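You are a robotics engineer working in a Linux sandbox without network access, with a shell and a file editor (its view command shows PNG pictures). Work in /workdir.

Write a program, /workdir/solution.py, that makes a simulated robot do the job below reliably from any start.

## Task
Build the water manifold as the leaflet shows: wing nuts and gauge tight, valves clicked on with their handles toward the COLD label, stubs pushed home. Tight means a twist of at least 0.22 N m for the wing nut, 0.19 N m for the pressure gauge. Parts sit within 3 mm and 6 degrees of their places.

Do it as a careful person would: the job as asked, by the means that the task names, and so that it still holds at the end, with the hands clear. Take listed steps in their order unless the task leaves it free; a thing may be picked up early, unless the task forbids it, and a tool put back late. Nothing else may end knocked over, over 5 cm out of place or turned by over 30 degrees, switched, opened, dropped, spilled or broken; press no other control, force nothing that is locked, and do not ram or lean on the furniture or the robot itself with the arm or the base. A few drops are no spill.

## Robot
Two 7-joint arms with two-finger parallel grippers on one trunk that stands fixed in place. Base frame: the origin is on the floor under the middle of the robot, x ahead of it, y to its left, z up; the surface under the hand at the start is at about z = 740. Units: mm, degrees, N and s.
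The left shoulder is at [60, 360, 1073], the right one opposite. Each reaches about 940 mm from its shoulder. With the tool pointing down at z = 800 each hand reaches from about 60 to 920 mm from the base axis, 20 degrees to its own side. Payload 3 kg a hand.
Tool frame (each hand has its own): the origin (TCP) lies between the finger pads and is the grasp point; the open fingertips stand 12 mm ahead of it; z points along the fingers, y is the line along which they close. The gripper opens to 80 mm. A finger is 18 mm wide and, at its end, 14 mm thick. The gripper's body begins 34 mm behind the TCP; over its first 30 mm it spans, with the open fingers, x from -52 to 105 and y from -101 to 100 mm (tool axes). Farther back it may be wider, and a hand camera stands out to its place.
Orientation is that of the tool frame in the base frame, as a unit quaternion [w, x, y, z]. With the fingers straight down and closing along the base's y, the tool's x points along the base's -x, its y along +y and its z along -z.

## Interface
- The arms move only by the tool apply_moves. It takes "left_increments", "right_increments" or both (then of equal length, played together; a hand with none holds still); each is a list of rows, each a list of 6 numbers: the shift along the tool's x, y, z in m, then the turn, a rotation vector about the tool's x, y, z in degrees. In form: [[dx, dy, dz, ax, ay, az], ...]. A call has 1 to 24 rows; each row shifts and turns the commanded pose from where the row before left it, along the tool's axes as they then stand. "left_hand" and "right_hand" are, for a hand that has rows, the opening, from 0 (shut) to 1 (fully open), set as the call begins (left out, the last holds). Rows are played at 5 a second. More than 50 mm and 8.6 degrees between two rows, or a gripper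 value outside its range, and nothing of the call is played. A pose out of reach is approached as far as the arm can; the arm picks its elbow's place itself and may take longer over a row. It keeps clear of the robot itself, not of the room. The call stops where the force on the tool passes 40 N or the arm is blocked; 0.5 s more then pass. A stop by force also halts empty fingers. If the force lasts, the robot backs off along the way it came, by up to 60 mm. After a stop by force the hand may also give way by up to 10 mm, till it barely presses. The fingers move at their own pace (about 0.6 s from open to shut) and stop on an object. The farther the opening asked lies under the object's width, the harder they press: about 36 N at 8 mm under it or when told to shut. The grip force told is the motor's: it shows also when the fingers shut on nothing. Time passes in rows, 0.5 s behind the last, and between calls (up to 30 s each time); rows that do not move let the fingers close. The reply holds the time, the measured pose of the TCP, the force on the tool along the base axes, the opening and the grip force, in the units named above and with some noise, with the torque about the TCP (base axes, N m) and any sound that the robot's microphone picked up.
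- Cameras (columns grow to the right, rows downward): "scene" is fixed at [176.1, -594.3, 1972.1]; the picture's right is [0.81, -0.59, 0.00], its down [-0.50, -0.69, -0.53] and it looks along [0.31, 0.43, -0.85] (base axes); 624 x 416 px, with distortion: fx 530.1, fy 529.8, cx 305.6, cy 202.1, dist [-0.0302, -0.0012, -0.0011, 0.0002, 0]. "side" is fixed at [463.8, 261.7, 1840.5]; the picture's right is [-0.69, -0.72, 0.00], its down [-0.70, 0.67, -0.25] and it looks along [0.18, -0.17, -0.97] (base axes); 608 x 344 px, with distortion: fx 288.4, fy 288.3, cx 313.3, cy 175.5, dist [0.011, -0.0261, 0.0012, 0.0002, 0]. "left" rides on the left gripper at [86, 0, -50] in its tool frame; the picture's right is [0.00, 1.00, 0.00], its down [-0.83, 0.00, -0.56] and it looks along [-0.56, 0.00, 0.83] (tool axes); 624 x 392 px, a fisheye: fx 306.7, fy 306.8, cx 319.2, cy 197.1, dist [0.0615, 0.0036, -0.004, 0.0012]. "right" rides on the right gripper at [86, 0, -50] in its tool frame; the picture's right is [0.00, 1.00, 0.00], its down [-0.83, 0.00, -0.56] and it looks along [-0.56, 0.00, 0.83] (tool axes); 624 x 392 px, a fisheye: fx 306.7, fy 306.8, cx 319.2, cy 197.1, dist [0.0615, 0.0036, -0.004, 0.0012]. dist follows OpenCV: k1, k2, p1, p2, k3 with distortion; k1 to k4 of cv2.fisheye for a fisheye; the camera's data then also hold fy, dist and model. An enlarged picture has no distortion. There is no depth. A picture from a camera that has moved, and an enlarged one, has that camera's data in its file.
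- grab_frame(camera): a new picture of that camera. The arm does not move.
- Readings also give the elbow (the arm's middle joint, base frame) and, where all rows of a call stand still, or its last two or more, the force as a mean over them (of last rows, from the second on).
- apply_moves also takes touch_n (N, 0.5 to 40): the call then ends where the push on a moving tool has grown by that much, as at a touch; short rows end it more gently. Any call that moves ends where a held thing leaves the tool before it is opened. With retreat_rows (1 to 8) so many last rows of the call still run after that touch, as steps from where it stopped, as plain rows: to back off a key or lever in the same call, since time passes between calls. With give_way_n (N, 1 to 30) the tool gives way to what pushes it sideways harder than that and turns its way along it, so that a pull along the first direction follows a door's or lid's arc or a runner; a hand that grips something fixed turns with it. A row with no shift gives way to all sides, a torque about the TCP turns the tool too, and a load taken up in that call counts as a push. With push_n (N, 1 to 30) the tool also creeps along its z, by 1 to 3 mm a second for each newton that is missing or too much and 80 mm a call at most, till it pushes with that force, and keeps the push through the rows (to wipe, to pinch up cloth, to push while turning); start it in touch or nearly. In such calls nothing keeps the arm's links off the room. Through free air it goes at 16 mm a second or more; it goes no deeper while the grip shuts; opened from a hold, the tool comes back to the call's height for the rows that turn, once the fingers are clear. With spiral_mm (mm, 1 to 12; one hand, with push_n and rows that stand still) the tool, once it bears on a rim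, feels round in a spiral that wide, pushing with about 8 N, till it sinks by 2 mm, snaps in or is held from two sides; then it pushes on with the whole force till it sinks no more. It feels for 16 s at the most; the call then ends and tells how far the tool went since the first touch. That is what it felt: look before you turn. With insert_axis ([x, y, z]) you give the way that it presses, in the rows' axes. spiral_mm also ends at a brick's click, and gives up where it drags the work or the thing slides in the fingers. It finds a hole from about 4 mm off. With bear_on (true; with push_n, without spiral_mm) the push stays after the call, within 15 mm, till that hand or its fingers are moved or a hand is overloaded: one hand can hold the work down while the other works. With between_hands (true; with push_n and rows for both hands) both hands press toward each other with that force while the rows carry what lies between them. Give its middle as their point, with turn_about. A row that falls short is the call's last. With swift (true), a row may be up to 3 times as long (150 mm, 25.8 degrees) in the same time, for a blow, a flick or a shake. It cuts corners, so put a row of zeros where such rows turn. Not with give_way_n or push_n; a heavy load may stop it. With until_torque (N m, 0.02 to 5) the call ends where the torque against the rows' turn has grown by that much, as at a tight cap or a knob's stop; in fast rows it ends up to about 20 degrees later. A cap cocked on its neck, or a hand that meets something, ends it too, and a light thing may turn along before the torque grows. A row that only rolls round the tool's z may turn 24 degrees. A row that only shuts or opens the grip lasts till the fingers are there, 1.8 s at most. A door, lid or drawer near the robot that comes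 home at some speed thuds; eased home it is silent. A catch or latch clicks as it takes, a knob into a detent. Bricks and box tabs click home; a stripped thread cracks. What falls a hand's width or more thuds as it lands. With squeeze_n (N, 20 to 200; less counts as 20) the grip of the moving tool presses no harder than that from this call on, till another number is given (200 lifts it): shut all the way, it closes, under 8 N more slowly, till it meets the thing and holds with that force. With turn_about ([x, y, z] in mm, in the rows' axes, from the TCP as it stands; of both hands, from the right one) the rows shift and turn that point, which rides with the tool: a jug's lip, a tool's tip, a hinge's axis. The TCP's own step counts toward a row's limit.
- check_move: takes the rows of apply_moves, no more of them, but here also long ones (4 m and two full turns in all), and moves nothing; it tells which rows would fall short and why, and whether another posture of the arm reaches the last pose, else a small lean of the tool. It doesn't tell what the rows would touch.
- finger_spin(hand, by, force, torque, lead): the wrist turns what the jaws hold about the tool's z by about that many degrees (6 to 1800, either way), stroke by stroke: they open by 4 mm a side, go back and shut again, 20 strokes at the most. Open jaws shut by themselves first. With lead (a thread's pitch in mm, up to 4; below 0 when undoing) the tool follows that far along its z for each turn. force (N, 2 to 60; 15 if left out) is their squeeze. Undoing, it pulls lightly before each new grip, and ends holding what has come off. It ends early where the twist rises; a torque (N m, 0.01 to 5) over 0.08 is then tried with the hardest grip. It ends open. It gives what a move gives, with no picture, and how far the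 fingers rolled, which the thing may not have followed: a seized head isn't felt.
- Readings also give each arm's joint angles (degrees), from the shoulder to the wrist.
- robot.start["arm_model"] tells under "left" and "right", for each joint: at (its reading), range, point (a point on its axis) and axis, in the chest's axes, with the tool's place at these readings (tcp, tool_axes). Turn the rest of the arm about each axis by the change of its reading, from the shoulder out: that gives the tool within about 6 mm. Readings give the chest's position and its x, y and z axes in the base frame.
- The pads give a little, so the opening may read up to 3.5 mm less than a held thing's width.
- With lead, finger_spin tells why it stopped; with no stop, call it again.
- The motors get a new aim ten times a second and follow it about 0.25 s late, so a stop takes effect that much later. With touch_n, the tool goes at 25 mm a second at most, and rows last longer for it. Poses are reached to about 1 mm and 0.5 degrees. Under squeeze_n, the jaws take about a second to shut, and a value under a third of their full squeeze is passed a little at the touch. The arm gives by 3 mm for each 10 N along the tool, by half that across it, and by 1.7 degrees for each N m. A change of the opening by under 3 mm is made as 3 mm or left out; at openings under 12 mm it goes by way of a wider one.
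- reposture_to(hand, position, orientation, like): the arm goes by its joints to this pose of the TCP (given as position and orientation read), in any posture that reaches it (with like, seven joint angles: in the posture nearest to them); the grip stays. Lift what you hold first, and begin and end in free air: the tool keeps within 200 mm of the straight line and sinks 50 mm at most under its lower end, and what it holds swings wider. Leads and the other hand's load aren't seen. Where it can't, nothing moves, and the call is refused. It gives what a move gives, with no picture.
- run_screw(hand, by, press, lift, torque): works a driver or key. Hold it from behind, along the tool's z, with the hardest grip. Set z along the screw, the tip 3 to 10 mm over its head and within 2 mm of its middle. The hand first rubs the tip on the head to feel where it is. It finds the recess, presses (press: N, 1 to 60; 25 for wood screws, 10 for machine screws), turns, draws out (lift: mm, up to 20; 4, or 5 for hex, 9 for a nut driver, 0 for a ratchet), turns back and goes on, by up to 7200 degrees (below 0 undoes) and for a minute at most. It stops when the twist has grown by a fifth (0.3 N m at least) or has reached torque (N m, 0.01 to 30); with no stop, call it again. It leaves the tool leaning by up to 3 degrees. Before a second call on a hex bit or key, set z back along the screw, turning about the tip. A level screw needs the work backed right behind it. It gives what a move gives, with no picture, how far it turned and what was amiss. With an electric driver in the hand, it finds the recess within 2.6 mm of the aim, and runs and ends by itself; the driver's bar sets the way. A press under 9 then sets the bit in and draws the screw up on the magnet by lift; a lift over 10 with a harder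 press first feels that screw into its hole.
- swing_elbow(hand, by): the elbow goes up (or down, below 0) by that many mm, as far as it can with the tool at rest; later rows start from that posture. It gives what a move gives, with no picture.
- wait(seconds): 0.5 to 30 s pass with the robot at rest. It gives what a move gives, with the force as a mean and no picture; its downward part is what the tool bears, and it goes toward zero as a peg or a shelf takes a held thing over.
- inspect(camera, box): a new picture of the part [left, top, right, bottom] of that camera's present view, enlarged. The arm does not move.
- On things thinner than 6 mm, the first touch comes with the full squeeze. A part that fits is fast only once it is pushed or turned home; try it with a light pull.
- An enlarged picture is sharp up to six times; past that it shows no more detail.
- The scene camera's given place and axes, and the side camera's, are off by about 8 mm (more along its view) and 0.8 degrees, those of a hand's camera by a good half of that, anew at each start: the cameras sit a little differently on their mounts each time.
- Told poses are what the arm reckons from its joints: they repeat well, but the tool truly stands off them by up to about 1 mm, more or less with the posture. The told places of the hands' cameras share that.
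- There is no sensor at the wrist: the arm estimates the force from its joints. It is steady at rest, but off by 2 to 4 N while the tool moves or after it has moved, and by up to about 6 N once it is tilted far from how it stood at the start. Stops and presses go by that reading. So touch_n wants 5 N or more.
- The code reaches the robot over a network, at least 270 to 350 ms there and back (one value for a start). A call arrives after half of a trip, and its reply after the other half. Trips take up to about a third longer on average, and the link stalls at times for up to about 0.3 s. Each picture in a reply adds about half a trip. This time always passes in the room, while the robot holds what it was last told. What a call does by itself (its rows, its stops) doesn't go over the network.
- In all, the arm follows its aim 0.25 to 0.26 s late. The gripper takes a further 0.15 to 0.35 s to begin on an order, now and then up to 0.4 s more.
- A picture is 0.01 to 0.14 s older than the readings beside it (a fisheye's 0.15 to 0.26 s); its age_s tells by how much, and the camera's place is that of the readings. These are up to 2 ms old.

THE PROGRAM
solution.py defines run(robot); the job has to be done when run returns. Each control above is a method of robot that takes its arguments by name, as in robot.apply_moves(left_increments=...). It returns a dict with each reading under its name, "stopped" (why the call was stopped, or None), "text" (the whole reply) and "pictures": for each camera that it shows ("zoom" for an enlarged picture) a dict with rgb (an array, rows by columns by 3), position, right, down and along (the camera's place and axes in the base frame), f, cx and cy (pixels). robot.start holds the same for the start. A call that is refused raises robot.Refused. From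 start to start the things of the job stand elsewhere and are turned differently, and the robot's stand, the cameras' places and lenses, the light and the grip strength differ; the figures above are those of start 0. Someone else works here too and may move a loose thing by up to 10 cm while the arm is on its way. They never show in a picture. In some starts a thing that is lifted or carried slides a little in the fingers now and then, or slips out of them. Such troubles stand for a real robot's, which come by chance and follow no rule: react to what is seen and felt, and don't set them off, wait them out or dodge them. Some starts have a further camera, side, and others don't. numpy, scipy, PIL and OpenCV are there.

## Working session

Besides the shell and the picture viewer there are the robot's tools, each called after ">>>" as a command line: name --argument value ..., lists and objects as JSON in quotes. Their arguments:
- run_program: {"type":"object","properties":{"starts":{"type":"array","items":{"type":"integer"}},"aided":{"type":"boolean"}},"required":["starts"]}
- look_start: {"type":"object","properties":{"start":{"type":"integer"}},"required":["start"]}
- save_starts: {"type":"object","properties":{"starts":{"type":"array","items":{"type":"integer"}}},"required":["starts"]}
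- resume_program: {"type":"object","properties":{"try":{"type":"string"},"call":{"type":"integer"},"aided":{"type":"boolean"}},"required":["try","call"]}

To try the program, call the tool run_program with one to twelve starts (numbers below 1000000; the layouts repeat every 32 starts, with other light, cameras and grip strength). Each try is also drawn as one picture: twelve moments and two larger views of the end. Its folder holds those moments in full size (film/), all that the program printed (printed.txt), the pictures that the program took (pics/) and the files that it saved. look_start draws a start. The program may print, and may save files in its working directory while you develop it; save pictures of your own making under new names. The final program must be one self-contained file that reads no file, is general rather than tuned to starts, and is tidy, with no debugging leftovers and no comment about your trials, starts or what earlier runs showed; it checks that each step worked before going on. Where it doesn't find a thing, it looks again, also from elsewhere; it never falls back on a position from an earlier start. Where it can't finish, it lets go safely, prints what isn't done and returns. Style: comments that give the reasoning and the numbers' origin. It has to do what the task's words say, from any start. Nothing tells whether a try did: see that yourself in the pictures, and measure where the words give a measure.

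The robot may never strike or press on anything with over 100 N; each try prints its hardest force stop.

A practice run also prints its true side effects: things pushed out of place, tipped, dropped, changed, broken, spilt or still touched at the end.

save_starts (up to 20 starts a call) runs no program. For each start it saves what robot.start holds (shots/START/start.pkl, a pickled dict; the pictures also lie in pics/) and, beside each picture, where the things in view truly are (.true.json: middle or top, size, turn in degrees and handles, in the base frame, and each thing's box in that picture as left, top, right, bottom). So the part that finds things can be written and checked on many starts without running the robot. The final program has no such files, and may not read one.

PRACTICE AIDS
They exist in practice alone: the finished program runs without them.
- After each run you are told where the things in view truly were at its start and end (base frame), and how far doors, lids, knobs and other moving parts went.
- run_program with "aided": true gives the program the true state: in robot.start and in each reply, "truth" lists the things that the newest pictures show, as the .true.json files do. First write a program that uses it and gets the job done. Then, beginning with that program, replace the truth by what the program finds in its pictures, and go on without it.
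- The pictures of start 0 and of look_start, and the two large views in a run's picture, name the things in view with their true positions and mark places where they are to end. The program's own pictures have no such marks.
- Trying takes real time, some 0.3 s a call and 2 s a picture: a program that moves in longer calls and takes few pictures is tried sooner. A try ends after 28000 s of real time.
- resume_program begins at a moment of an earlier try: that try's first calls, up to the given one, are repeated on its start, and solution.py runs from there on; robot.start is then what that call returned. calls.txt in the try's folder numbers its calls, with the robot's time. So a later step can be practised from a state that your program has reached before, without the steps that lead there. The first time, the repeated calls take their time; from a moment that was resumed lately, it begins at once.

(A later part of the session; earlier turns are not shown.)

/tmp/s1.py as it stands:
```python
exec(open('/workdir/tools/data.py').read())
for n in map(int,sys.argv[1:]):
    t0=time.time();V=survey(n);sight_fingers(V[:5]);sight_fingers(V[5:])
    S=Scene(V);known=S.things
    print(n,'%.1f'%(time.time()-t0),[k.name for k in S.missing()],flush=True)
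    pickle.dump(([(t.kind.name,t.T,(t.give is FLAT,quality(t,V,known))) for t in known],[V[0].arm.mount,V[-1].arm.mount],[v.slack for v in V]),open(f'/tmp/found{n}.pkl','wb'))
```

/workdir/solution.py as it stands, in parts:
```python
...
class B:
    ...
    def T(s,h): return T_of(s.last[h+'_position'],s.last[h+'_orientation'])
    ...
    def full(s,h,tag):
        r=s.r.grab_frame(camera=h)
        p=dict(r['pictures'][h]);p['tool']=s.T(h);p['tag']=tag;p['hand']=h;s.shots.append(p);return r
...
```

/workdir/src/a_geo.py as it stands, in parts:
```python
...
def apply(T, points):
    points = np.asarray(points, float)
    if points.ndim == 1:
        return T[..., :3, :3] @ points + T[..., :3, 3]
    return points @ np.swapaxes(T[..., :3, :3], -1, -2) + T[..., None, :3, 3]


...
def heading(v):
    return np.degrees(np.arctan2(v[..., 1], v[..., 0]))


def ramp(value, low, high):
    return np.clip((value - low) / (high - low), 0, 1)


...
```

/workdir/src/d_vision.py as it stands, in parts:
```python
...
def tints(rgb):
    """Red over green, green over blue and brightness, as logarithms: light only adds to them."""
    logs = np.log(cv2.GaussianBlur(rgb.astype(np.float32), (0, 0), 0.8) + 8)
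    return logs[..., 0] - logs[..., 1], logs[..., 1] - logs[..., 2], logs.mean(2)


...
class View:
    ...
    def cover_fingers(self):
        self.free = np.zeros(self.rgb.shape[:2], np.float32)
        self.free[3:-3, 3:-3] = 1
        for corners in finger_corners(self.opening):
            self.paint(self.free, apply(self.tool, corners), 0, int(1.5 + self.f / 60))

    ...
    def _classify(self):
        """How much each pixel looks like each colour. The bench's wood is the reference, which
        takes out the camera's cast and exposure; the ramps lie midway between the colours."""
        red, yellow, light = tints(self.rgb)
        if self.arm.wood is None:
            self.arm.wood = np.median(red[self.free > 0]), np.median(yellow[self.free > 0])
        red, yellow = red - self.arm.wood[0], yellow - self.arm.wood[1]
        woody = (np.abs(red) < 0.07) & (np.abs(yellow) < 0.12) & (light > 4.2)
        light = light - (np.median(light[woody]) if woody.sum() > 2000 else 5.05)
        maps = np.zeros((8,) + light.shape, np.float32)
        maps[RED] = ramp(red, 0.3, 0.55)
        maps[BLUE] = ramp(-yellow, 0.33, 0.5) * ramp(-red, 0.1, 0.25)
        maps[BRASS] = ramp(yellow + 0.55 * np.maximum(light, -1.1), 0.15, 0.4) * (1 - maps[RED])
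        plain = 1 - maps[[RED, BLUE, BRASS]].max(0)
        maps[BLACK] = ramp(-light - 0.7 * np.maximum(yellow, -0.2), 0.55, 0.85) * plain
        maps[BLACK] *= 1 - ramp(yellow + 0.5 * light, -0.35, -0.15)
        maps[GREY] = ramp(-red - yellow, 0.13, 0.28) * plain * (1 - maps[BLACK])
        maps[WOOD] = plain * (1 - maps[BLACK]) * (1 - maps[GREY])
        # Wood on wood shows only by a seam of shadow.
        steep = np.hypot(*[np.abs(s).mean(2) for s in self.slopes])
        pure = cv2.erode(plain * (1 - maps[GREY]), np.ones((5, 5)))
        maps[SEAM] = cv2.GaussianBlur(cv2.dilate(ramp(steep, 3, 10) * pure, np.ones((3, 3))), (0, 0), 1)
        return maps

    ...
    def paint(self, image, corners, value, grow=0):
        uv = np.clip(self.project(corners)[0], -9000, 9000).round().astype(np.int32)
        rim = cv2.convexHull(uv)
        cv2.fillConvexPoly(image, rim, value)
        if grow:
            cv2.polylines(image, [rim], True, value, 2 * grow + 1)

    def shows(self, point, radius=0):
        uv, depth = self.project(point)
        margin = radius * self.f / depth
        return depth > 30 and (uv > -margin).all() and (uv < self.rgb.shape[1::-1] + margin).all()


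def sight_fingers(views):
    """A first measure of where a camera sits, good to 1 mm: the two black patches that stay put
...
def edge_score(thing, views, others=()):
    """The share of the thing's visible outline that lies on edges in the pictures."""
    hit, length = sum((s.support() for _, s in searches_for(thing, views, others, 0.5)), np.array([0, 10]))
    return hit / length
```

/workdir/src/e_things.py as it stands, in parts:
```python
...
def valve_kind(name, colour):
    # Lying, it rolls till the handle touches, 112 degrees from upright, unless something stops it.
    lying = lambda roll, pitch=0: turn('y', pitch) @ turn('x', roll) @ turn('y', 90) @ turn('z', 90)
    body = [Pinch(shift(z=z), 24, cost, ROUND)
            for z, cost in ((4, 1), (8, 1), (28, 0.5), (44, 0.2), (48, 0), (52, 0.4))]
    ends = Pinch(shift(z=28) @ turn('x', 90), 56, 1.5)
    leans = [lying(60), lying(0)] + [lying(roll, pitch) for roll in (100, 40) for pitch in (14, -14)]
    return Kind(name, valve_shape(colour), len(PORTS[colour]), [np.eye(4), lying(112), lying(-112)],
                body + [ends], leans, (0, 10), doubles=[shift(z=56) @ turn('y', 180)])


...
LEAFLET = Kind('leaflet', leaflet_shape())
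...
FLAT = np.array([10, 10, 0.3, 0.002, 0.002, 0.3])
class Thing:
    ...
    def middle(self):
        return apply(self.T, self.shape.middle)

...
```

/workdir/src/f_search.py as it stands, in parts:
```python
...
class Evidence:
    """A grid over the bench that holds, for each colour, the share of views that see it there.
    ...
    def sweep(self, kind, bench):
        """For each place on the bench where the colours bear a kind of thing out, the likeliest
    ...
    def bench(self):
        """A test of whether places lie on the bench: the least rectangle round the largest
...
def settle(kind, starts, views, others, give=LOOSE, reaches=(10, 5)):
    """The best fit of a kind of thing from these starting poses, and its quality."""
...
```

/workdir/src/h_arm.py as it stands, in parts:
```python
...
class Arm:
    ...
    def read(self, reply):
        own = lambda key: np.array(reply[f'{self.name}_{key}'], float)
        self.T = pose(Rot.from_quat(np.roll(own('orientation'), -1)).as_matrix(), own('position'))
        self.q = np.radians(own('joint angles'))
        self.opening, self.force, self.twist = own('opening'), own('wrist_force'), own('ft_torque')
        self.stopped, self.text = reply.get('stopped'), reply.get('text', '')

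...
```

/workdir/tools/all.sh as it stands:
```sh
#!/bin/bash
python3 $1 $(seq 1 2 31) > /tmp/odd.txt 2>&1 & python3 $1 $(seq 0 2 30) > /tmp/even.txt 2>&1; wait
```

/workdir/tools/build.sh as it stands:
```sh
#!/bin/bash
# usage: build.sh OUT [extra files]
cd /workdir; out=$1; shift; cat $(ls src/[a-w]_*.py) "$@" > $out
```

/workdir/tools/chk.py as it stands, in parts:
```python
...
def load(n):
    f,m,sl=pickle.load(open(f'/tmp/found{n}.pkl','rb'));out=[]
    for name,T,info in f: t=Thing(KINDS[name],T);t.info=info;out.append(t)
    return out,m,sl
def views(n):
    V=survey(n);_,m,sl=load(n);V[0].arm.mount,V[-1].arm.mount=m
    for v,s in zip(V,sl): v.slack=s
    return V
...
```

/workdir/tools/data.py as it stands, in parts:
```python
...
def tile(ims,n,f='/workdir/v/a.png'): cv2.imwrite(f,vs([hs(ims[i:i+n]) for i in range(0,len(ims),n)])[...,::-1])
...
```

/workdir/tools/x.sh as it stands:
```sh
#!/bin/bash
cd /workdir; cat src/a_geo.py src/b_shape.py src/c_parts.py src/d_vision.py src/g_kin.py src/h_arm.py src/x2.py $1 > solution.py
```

View /workdir/v/a.png

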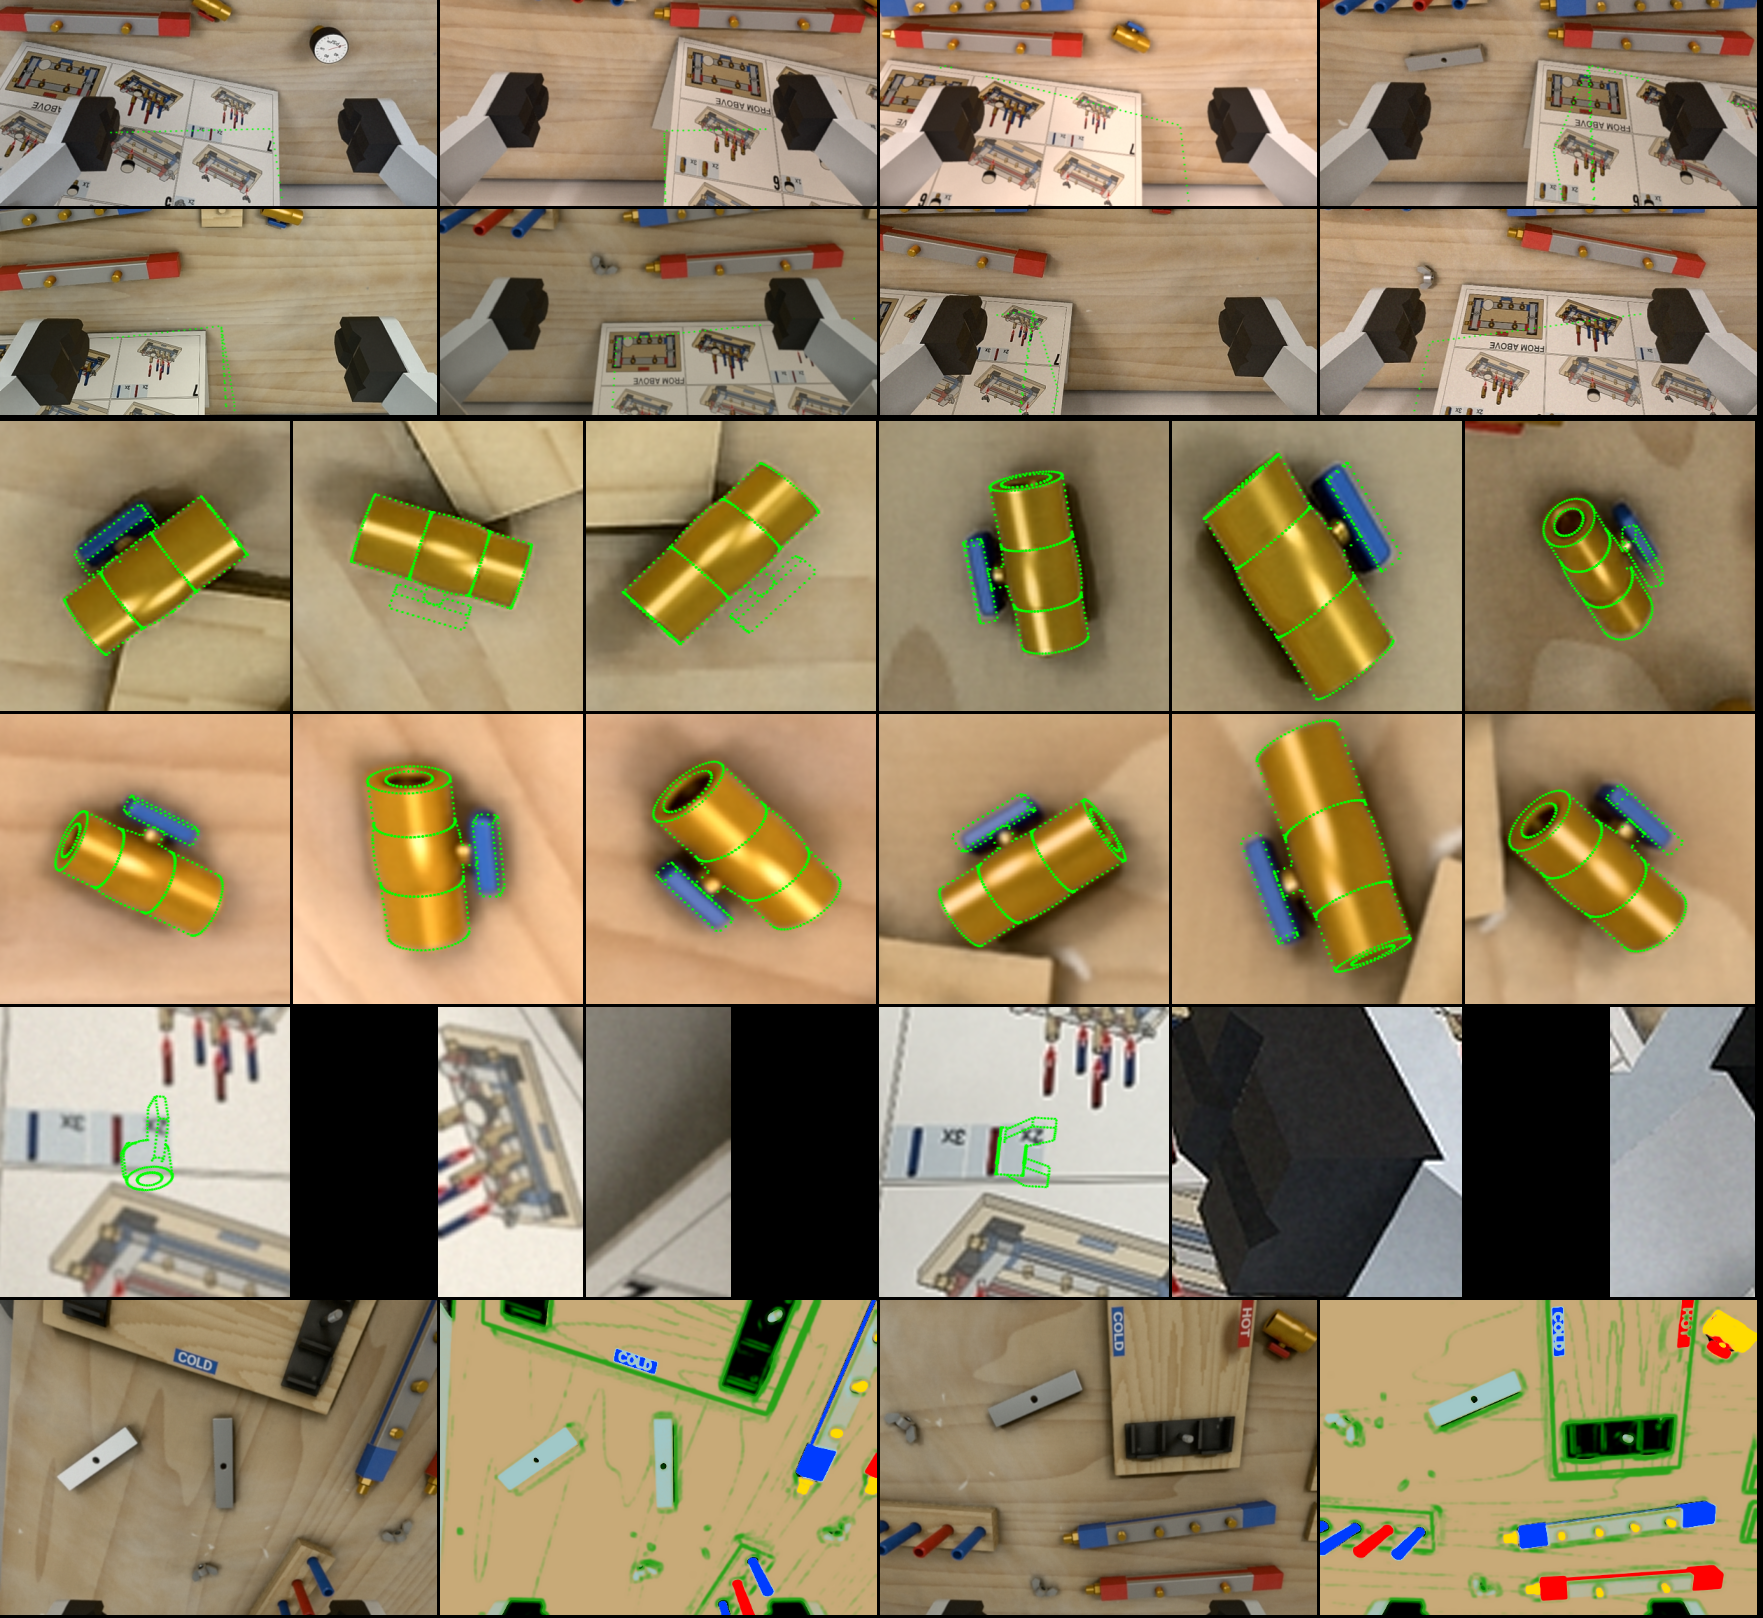

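```bash
cd /workdir; cat > /tmp/s5.py <<'E'
__name__='x';exec(open('/workdir/tools/chk.py').read())
out={k:[] for k in('nut','strap','wood','card','black')}
rng=np.random.default_rng(0)
for n in range(32):
    th,_,_=load(n);V=views(n)
    for v in V:
        v.cover_fingers();r,y,l=tints(v.rgb);r=r-v.arm.wood[0];y=y-v.arm.wood[1];w=(np.abs(r)<.07)&(np.abs(y)<.12)&(l>4.2);l=l-np.median(l[w]);F=np.dstack([r,y,l])
        allm=np.zeros(r.shape,np.float32);near=allm.copy()
        for t in th:
            if v.shows(t.middle,t.shape.radius):
                for c,col in t.shape.pieces:
                    if col!=WOOD: v.paint(allm,apply(t.T,c),1,3 if t.kind is not LEAFLET else 60)
                    if t.kind not in(LEAFLET,) and t.middle[0]>400: v.paint(near,apply(t.T,c),1,14)
        def add(k,m,cnt=150):
            X=F[(m>0)&(v.free>0)]
            if len(X): out[k].append(np.c_[X[rng.integers(0,len(X),min(cnt,len(X)))],np.full(min(cnt,len(X)),n)])
        add('wood',near*(1-allm),500)
        for t in th:
            k={NUT:'nut',STRAP:'strap',LEAFLET:'card'}.get(t.kind)
            if k and t.info[1]>(.3 if k!='card' else .25) and v.shows(t.middle,t.shape.radius):
                m=np.zeros(r.shape,np.float32)
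                for c,col in t.shape.pieces:
                    if col==GREY: v.paint(m,apply(t.T,c),1)
                add(k,cv2.erode(m,np.ones((3,3))))
pickle.dump({k:np.vstack(x) for k,x in out.items() if x},open('/tmp/px.pkl','wb'))
E
python3 /tmp/s5.py; cat > /tmp/s6.py <<'E'
exec(open('/workdir/tools/data.py').read())
D=pickle.load(open('/tmp/px.pkl','rb'));ims=[]
for fx,fy,xr,yr in((lambda X:X[:,0]+X[:,1],lambda X:X[:,2],(-.8,.5),(-1.6,.7)),(lambda X:X[:,0],lambda X:X[:,1],(-.4,.25),(-.5,.3))):
  for k in('nut','strap','card'):
    im=np.zeros((260,260,3))
    for c,kk in((0,'wood'),(1,k)):
        X=D[kk];h=np.histogram2d(fy(X),fx(X),260,[yr,xr])[0][::-1];h=cv2.GaussianBlur(h,(0,0),1.2);im[...,c]=(h/h.max())**.35*255
    im=cv2.resize(im.astype(np.uint8),None,fx=2,fy=2)
    for x in np.arange(-.8,.5,.1): u=int((x-xr[0])/(xr[1]-xr[0])*520);im[::6,max(0,min(u,519))]=255 if abs(x)<.01 else 110
    for y in np.arange(-1.5,.7,.5 if yr[0]<-1 else .1): u=int((yr[1]-y)/(yr[1]-yr[0])*520);im[max(0,min(u,519)),::6]=255 if abs(y)<.01 else 110
    ims.append(im)
tile(ims,3)
E
python3 /tmp/s6.py
```

```text
(no output)
```

View /workdir/v/a.png

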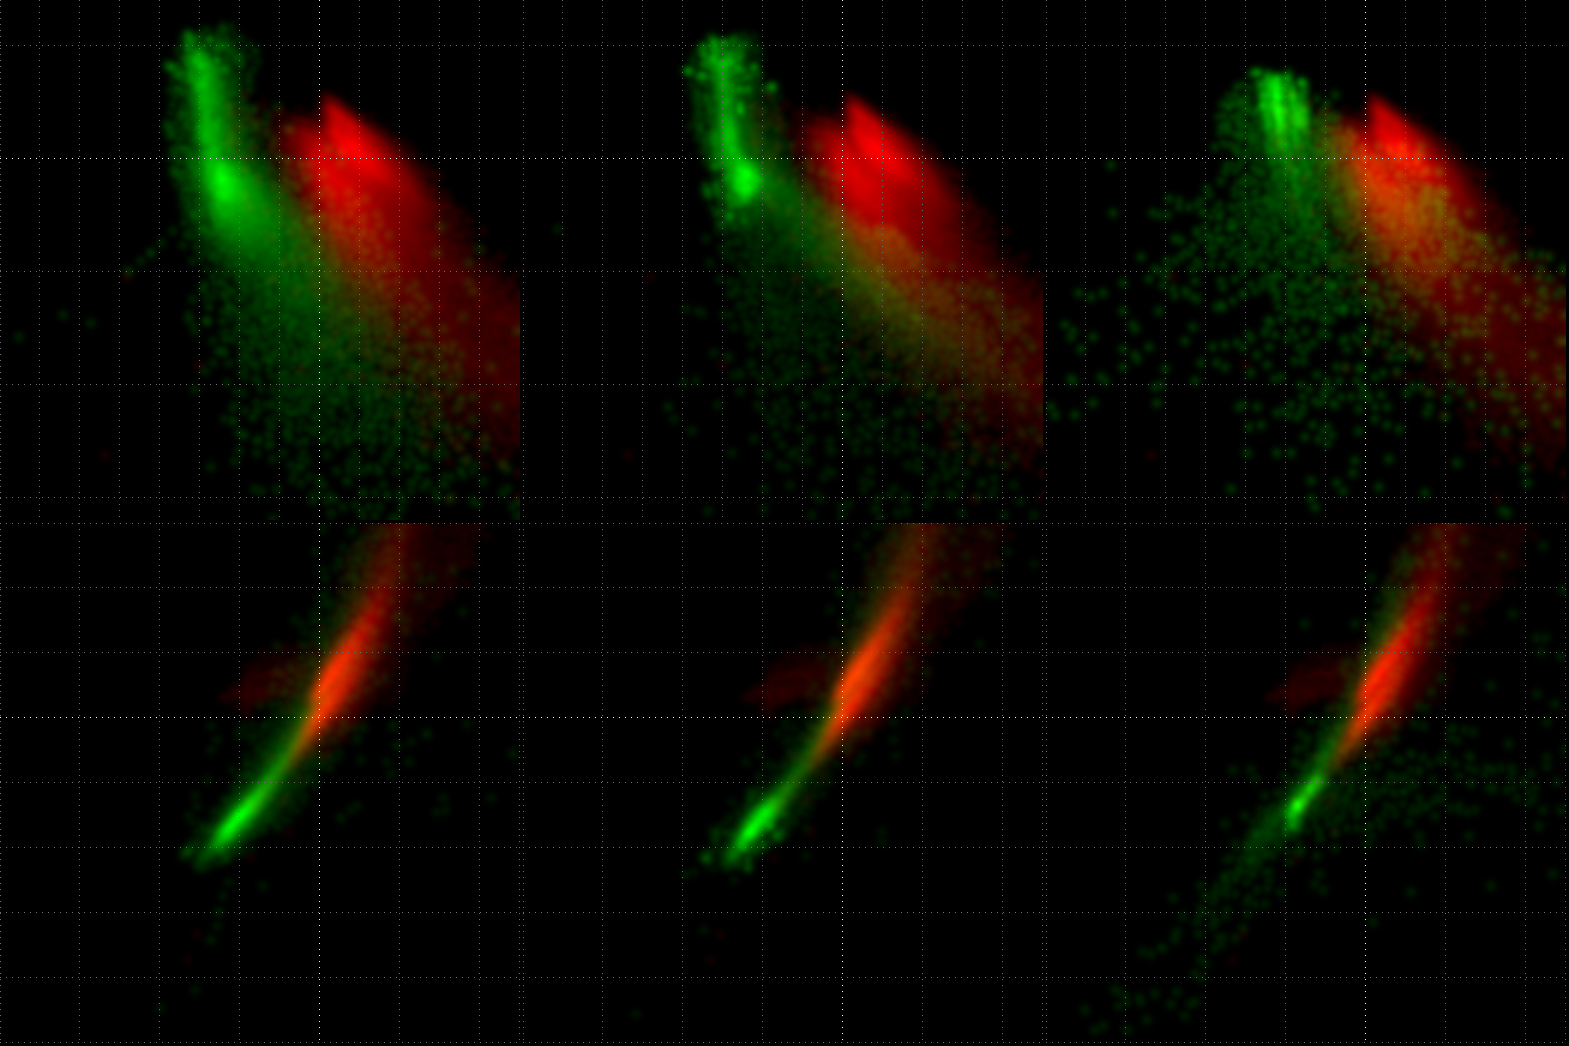

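```bash
cd /workdir; python3 - <<'E'
s=open('src/d_vision.py').read()
s=s.replace("""        maps[GREY] = ramp(-red - yellow, 0.13, 0.28) * plain""","""        # Wood grows more colourful in the shade, so there a smaller lack of colour means grey.
        maps[GREY] = ramp(-red - yellow - 0.22 * np.clip(light, -0.8, 0), 0.1, 0.2) * plain""")
open('src/d_vision.py','w').write(s)
s=open('src/e_things.py').read()
s=s.replace("leans = [lying(60), lying(0)] +","leans = [lying(150), lying(60), lying(0)] +")
open('src/e_things.py','w').write(s)
E
cat > /tmp/s2.py <<'E'
__name__='x';exec(open('/workdir/tools/chk.py').read())
for n in (14,16,18,21,24,29,3):
    th,_,_=load(n);V=views(n);[v.cover_fingers() for v in V];E=Evidence(V,[]);b=E.bench()
    r=[]
    for st in itertools.islice(E.sweep(LEAFLET,b),5):
        s,t=settle(LEAFLET,st,V,[],FLAT);r.append('(%d,%d,%d)->q%.2f e%.2f (%d,%d,%d)'%(*st[0][:2,3],heading(st[0][:3,0]),s,edge_score(t,V),*t.T[:2,3],heading(t.T[:3,0])))
    print(n,*r)
E
python3 /tmp/s2.py
```

```text
14 (996,34,-12)->q0.35 e0.42 (1010,38,-13) (1011,114,-15)->q0.19 e0.25 (1020,104,-13) (1006,69,-12)->q0.24 e0.32 (1018,71,-13) (981,89,-28)->q0.08 e0.11 (981,85,-28) (1016,149,-13)->q0.19 e0.25 (1032,152,-13)
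16 (1001,-10,-2)->q0.47 e0.56 (1018,-12,0) (1001,44,-2)->q0.23 e0.30 (1018,50,0) (991,85,6)->q0.13 e0.18 (1014,85,4) (1036,30,19)->q0.38 e0.51 (1018,15,0) (1016,110,22)->q0.09 e0.12 (1023,103,16)
18 (1021,9,-9)->q0.43 e0.54 (1040,19,-8) (1046,25,6)->q0.19 e0.24 (1046,28,4) (1036,94,-6)->q0.15 e0.22 (1054,109,-8) (1086,25,6)->q0.18 e0.23 (1091,28,7) (1056,95,4)->q0.15 e0.20 (1049,82,-8)
21 (1106,-44,4)->q0.44 e0.59 (1125,-55,0) (1106,0,4)->q0.38 e0.54 (1124,1,0) (1106,20,4)->q0.36 e0.50 (1124,17,0) (1136,-14,19)->q0.20 e0.29 (1129,-31,15) (1126,55,18)->q0.20 e0.30 (1120,48,3)
24 (1007,-5,0)->q0.47 e0.60 (1025,-11,0) (1007,35,0)->q0.30 e0.41 (1024,38,0) (1011,60,2)->q0.17 e0.23 (1024,75,0) (1011,80,2)->q0.17 e0.23 (1024,74,0) (1182,130,0)->q0.13 e0.17 (1178,118,-3)
29 (1041,-30,-6)->q0.38 e0.49 (1061,-30,-4) (1066,20,13)->q0.31 e0.40 (1064,3,-5) (1066,-9,8)->q0.32 e0.43 (1063,-8,-4) (1036,-85,-6)->q0.34 e0.43 (1056,-95,-5) (1061,-104,12)->q0.21 e0.26 (1067,-94,5)
3 (956,74,-6)->q0.32 e0.38 (972,74,-2) (961,164,-6)->q0.22 e0.27 (978,173,-3) (956,119,-9)->q0.25 e0.32 (971,122,-3) (981,90,9)->q0.26 e0.31 (971,74,-2) (961,194,-9)->q0.22 e0.28 (975,195,-3)
```

```bash
cd /workdir
cp /tmp/s1.py tools/s1.py; tools/all.sh tools/s1.py; sort -n /tmp/odd.txt /tmp/even.txt | tr '\n' ';'; python3 tools/chk.py
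```

```text
0 26.0 [];1 22.3 [];2 26.6 [];3 25.8 [];4 25.5 [];5 23.9 [];6 25.4 [];7 25.7 [];8 23.4 [];9 25.4 [];10 26.9 [];11 25.6 [];12 27.3 [];13 23.6 [];14 26.6 [];15 23.5 [];16 24.4 [];17 23.7 [];18 27.1 [];19 23.4 [];20 24.4 [];21 28.3 [];22 28.3 [];23 25.2 [];24 22.4 [];25 24.4 [];26 28.2 [];27 27.4 [];28 27.5 [];29 25.7 [];30 25.0 [];31 24.9 [];0 22 
1 22 
2 22 strap q0.62 d4 tilt6/0 dy0; blue valve q0.34 d3 tilt90/92 dy0
3 22 
4 22 
5 22 
6 22 
7 22 
8 22 
9 22 
10 22 
11 22 blue valve q0.36 d4 tilt92/92 dy0
12 22 red stub q0.70 d3 tilt3/0 dy0; blue valve q0.39 d5 tilt90/92 dy0
13 22 
14 22 strap q0.63 d2 tilt12/0 dy-0
15 22 
16 22 
17 22 
18 22 blue valve q0.45 d3 tilt90/91 dy0; red valve q0.40 d3 tilt90/91 dy0; blue valve q0.41 d3 tilt92/92 dy0; blue valve q0.39 d3 tilt91/92 dy0
19 22 
20 22 
21 22 blue valve q0.32 d7 tilt91/90 dy0
22 22 strap q0.57 d5 tilt13/0 dy0; red valve q0.45 d5 tilt90/92 dy0
23 22 
24 22 
25 22 
26 22 
27 22 blue valve q0.40 d3 tilt93/92 dy0
28 22 
29 22 blue valve q0.40 d4 tilt92/92 dy0
30 22 strap q0.64 d3 tilt0/0 dy0
31 22 
```

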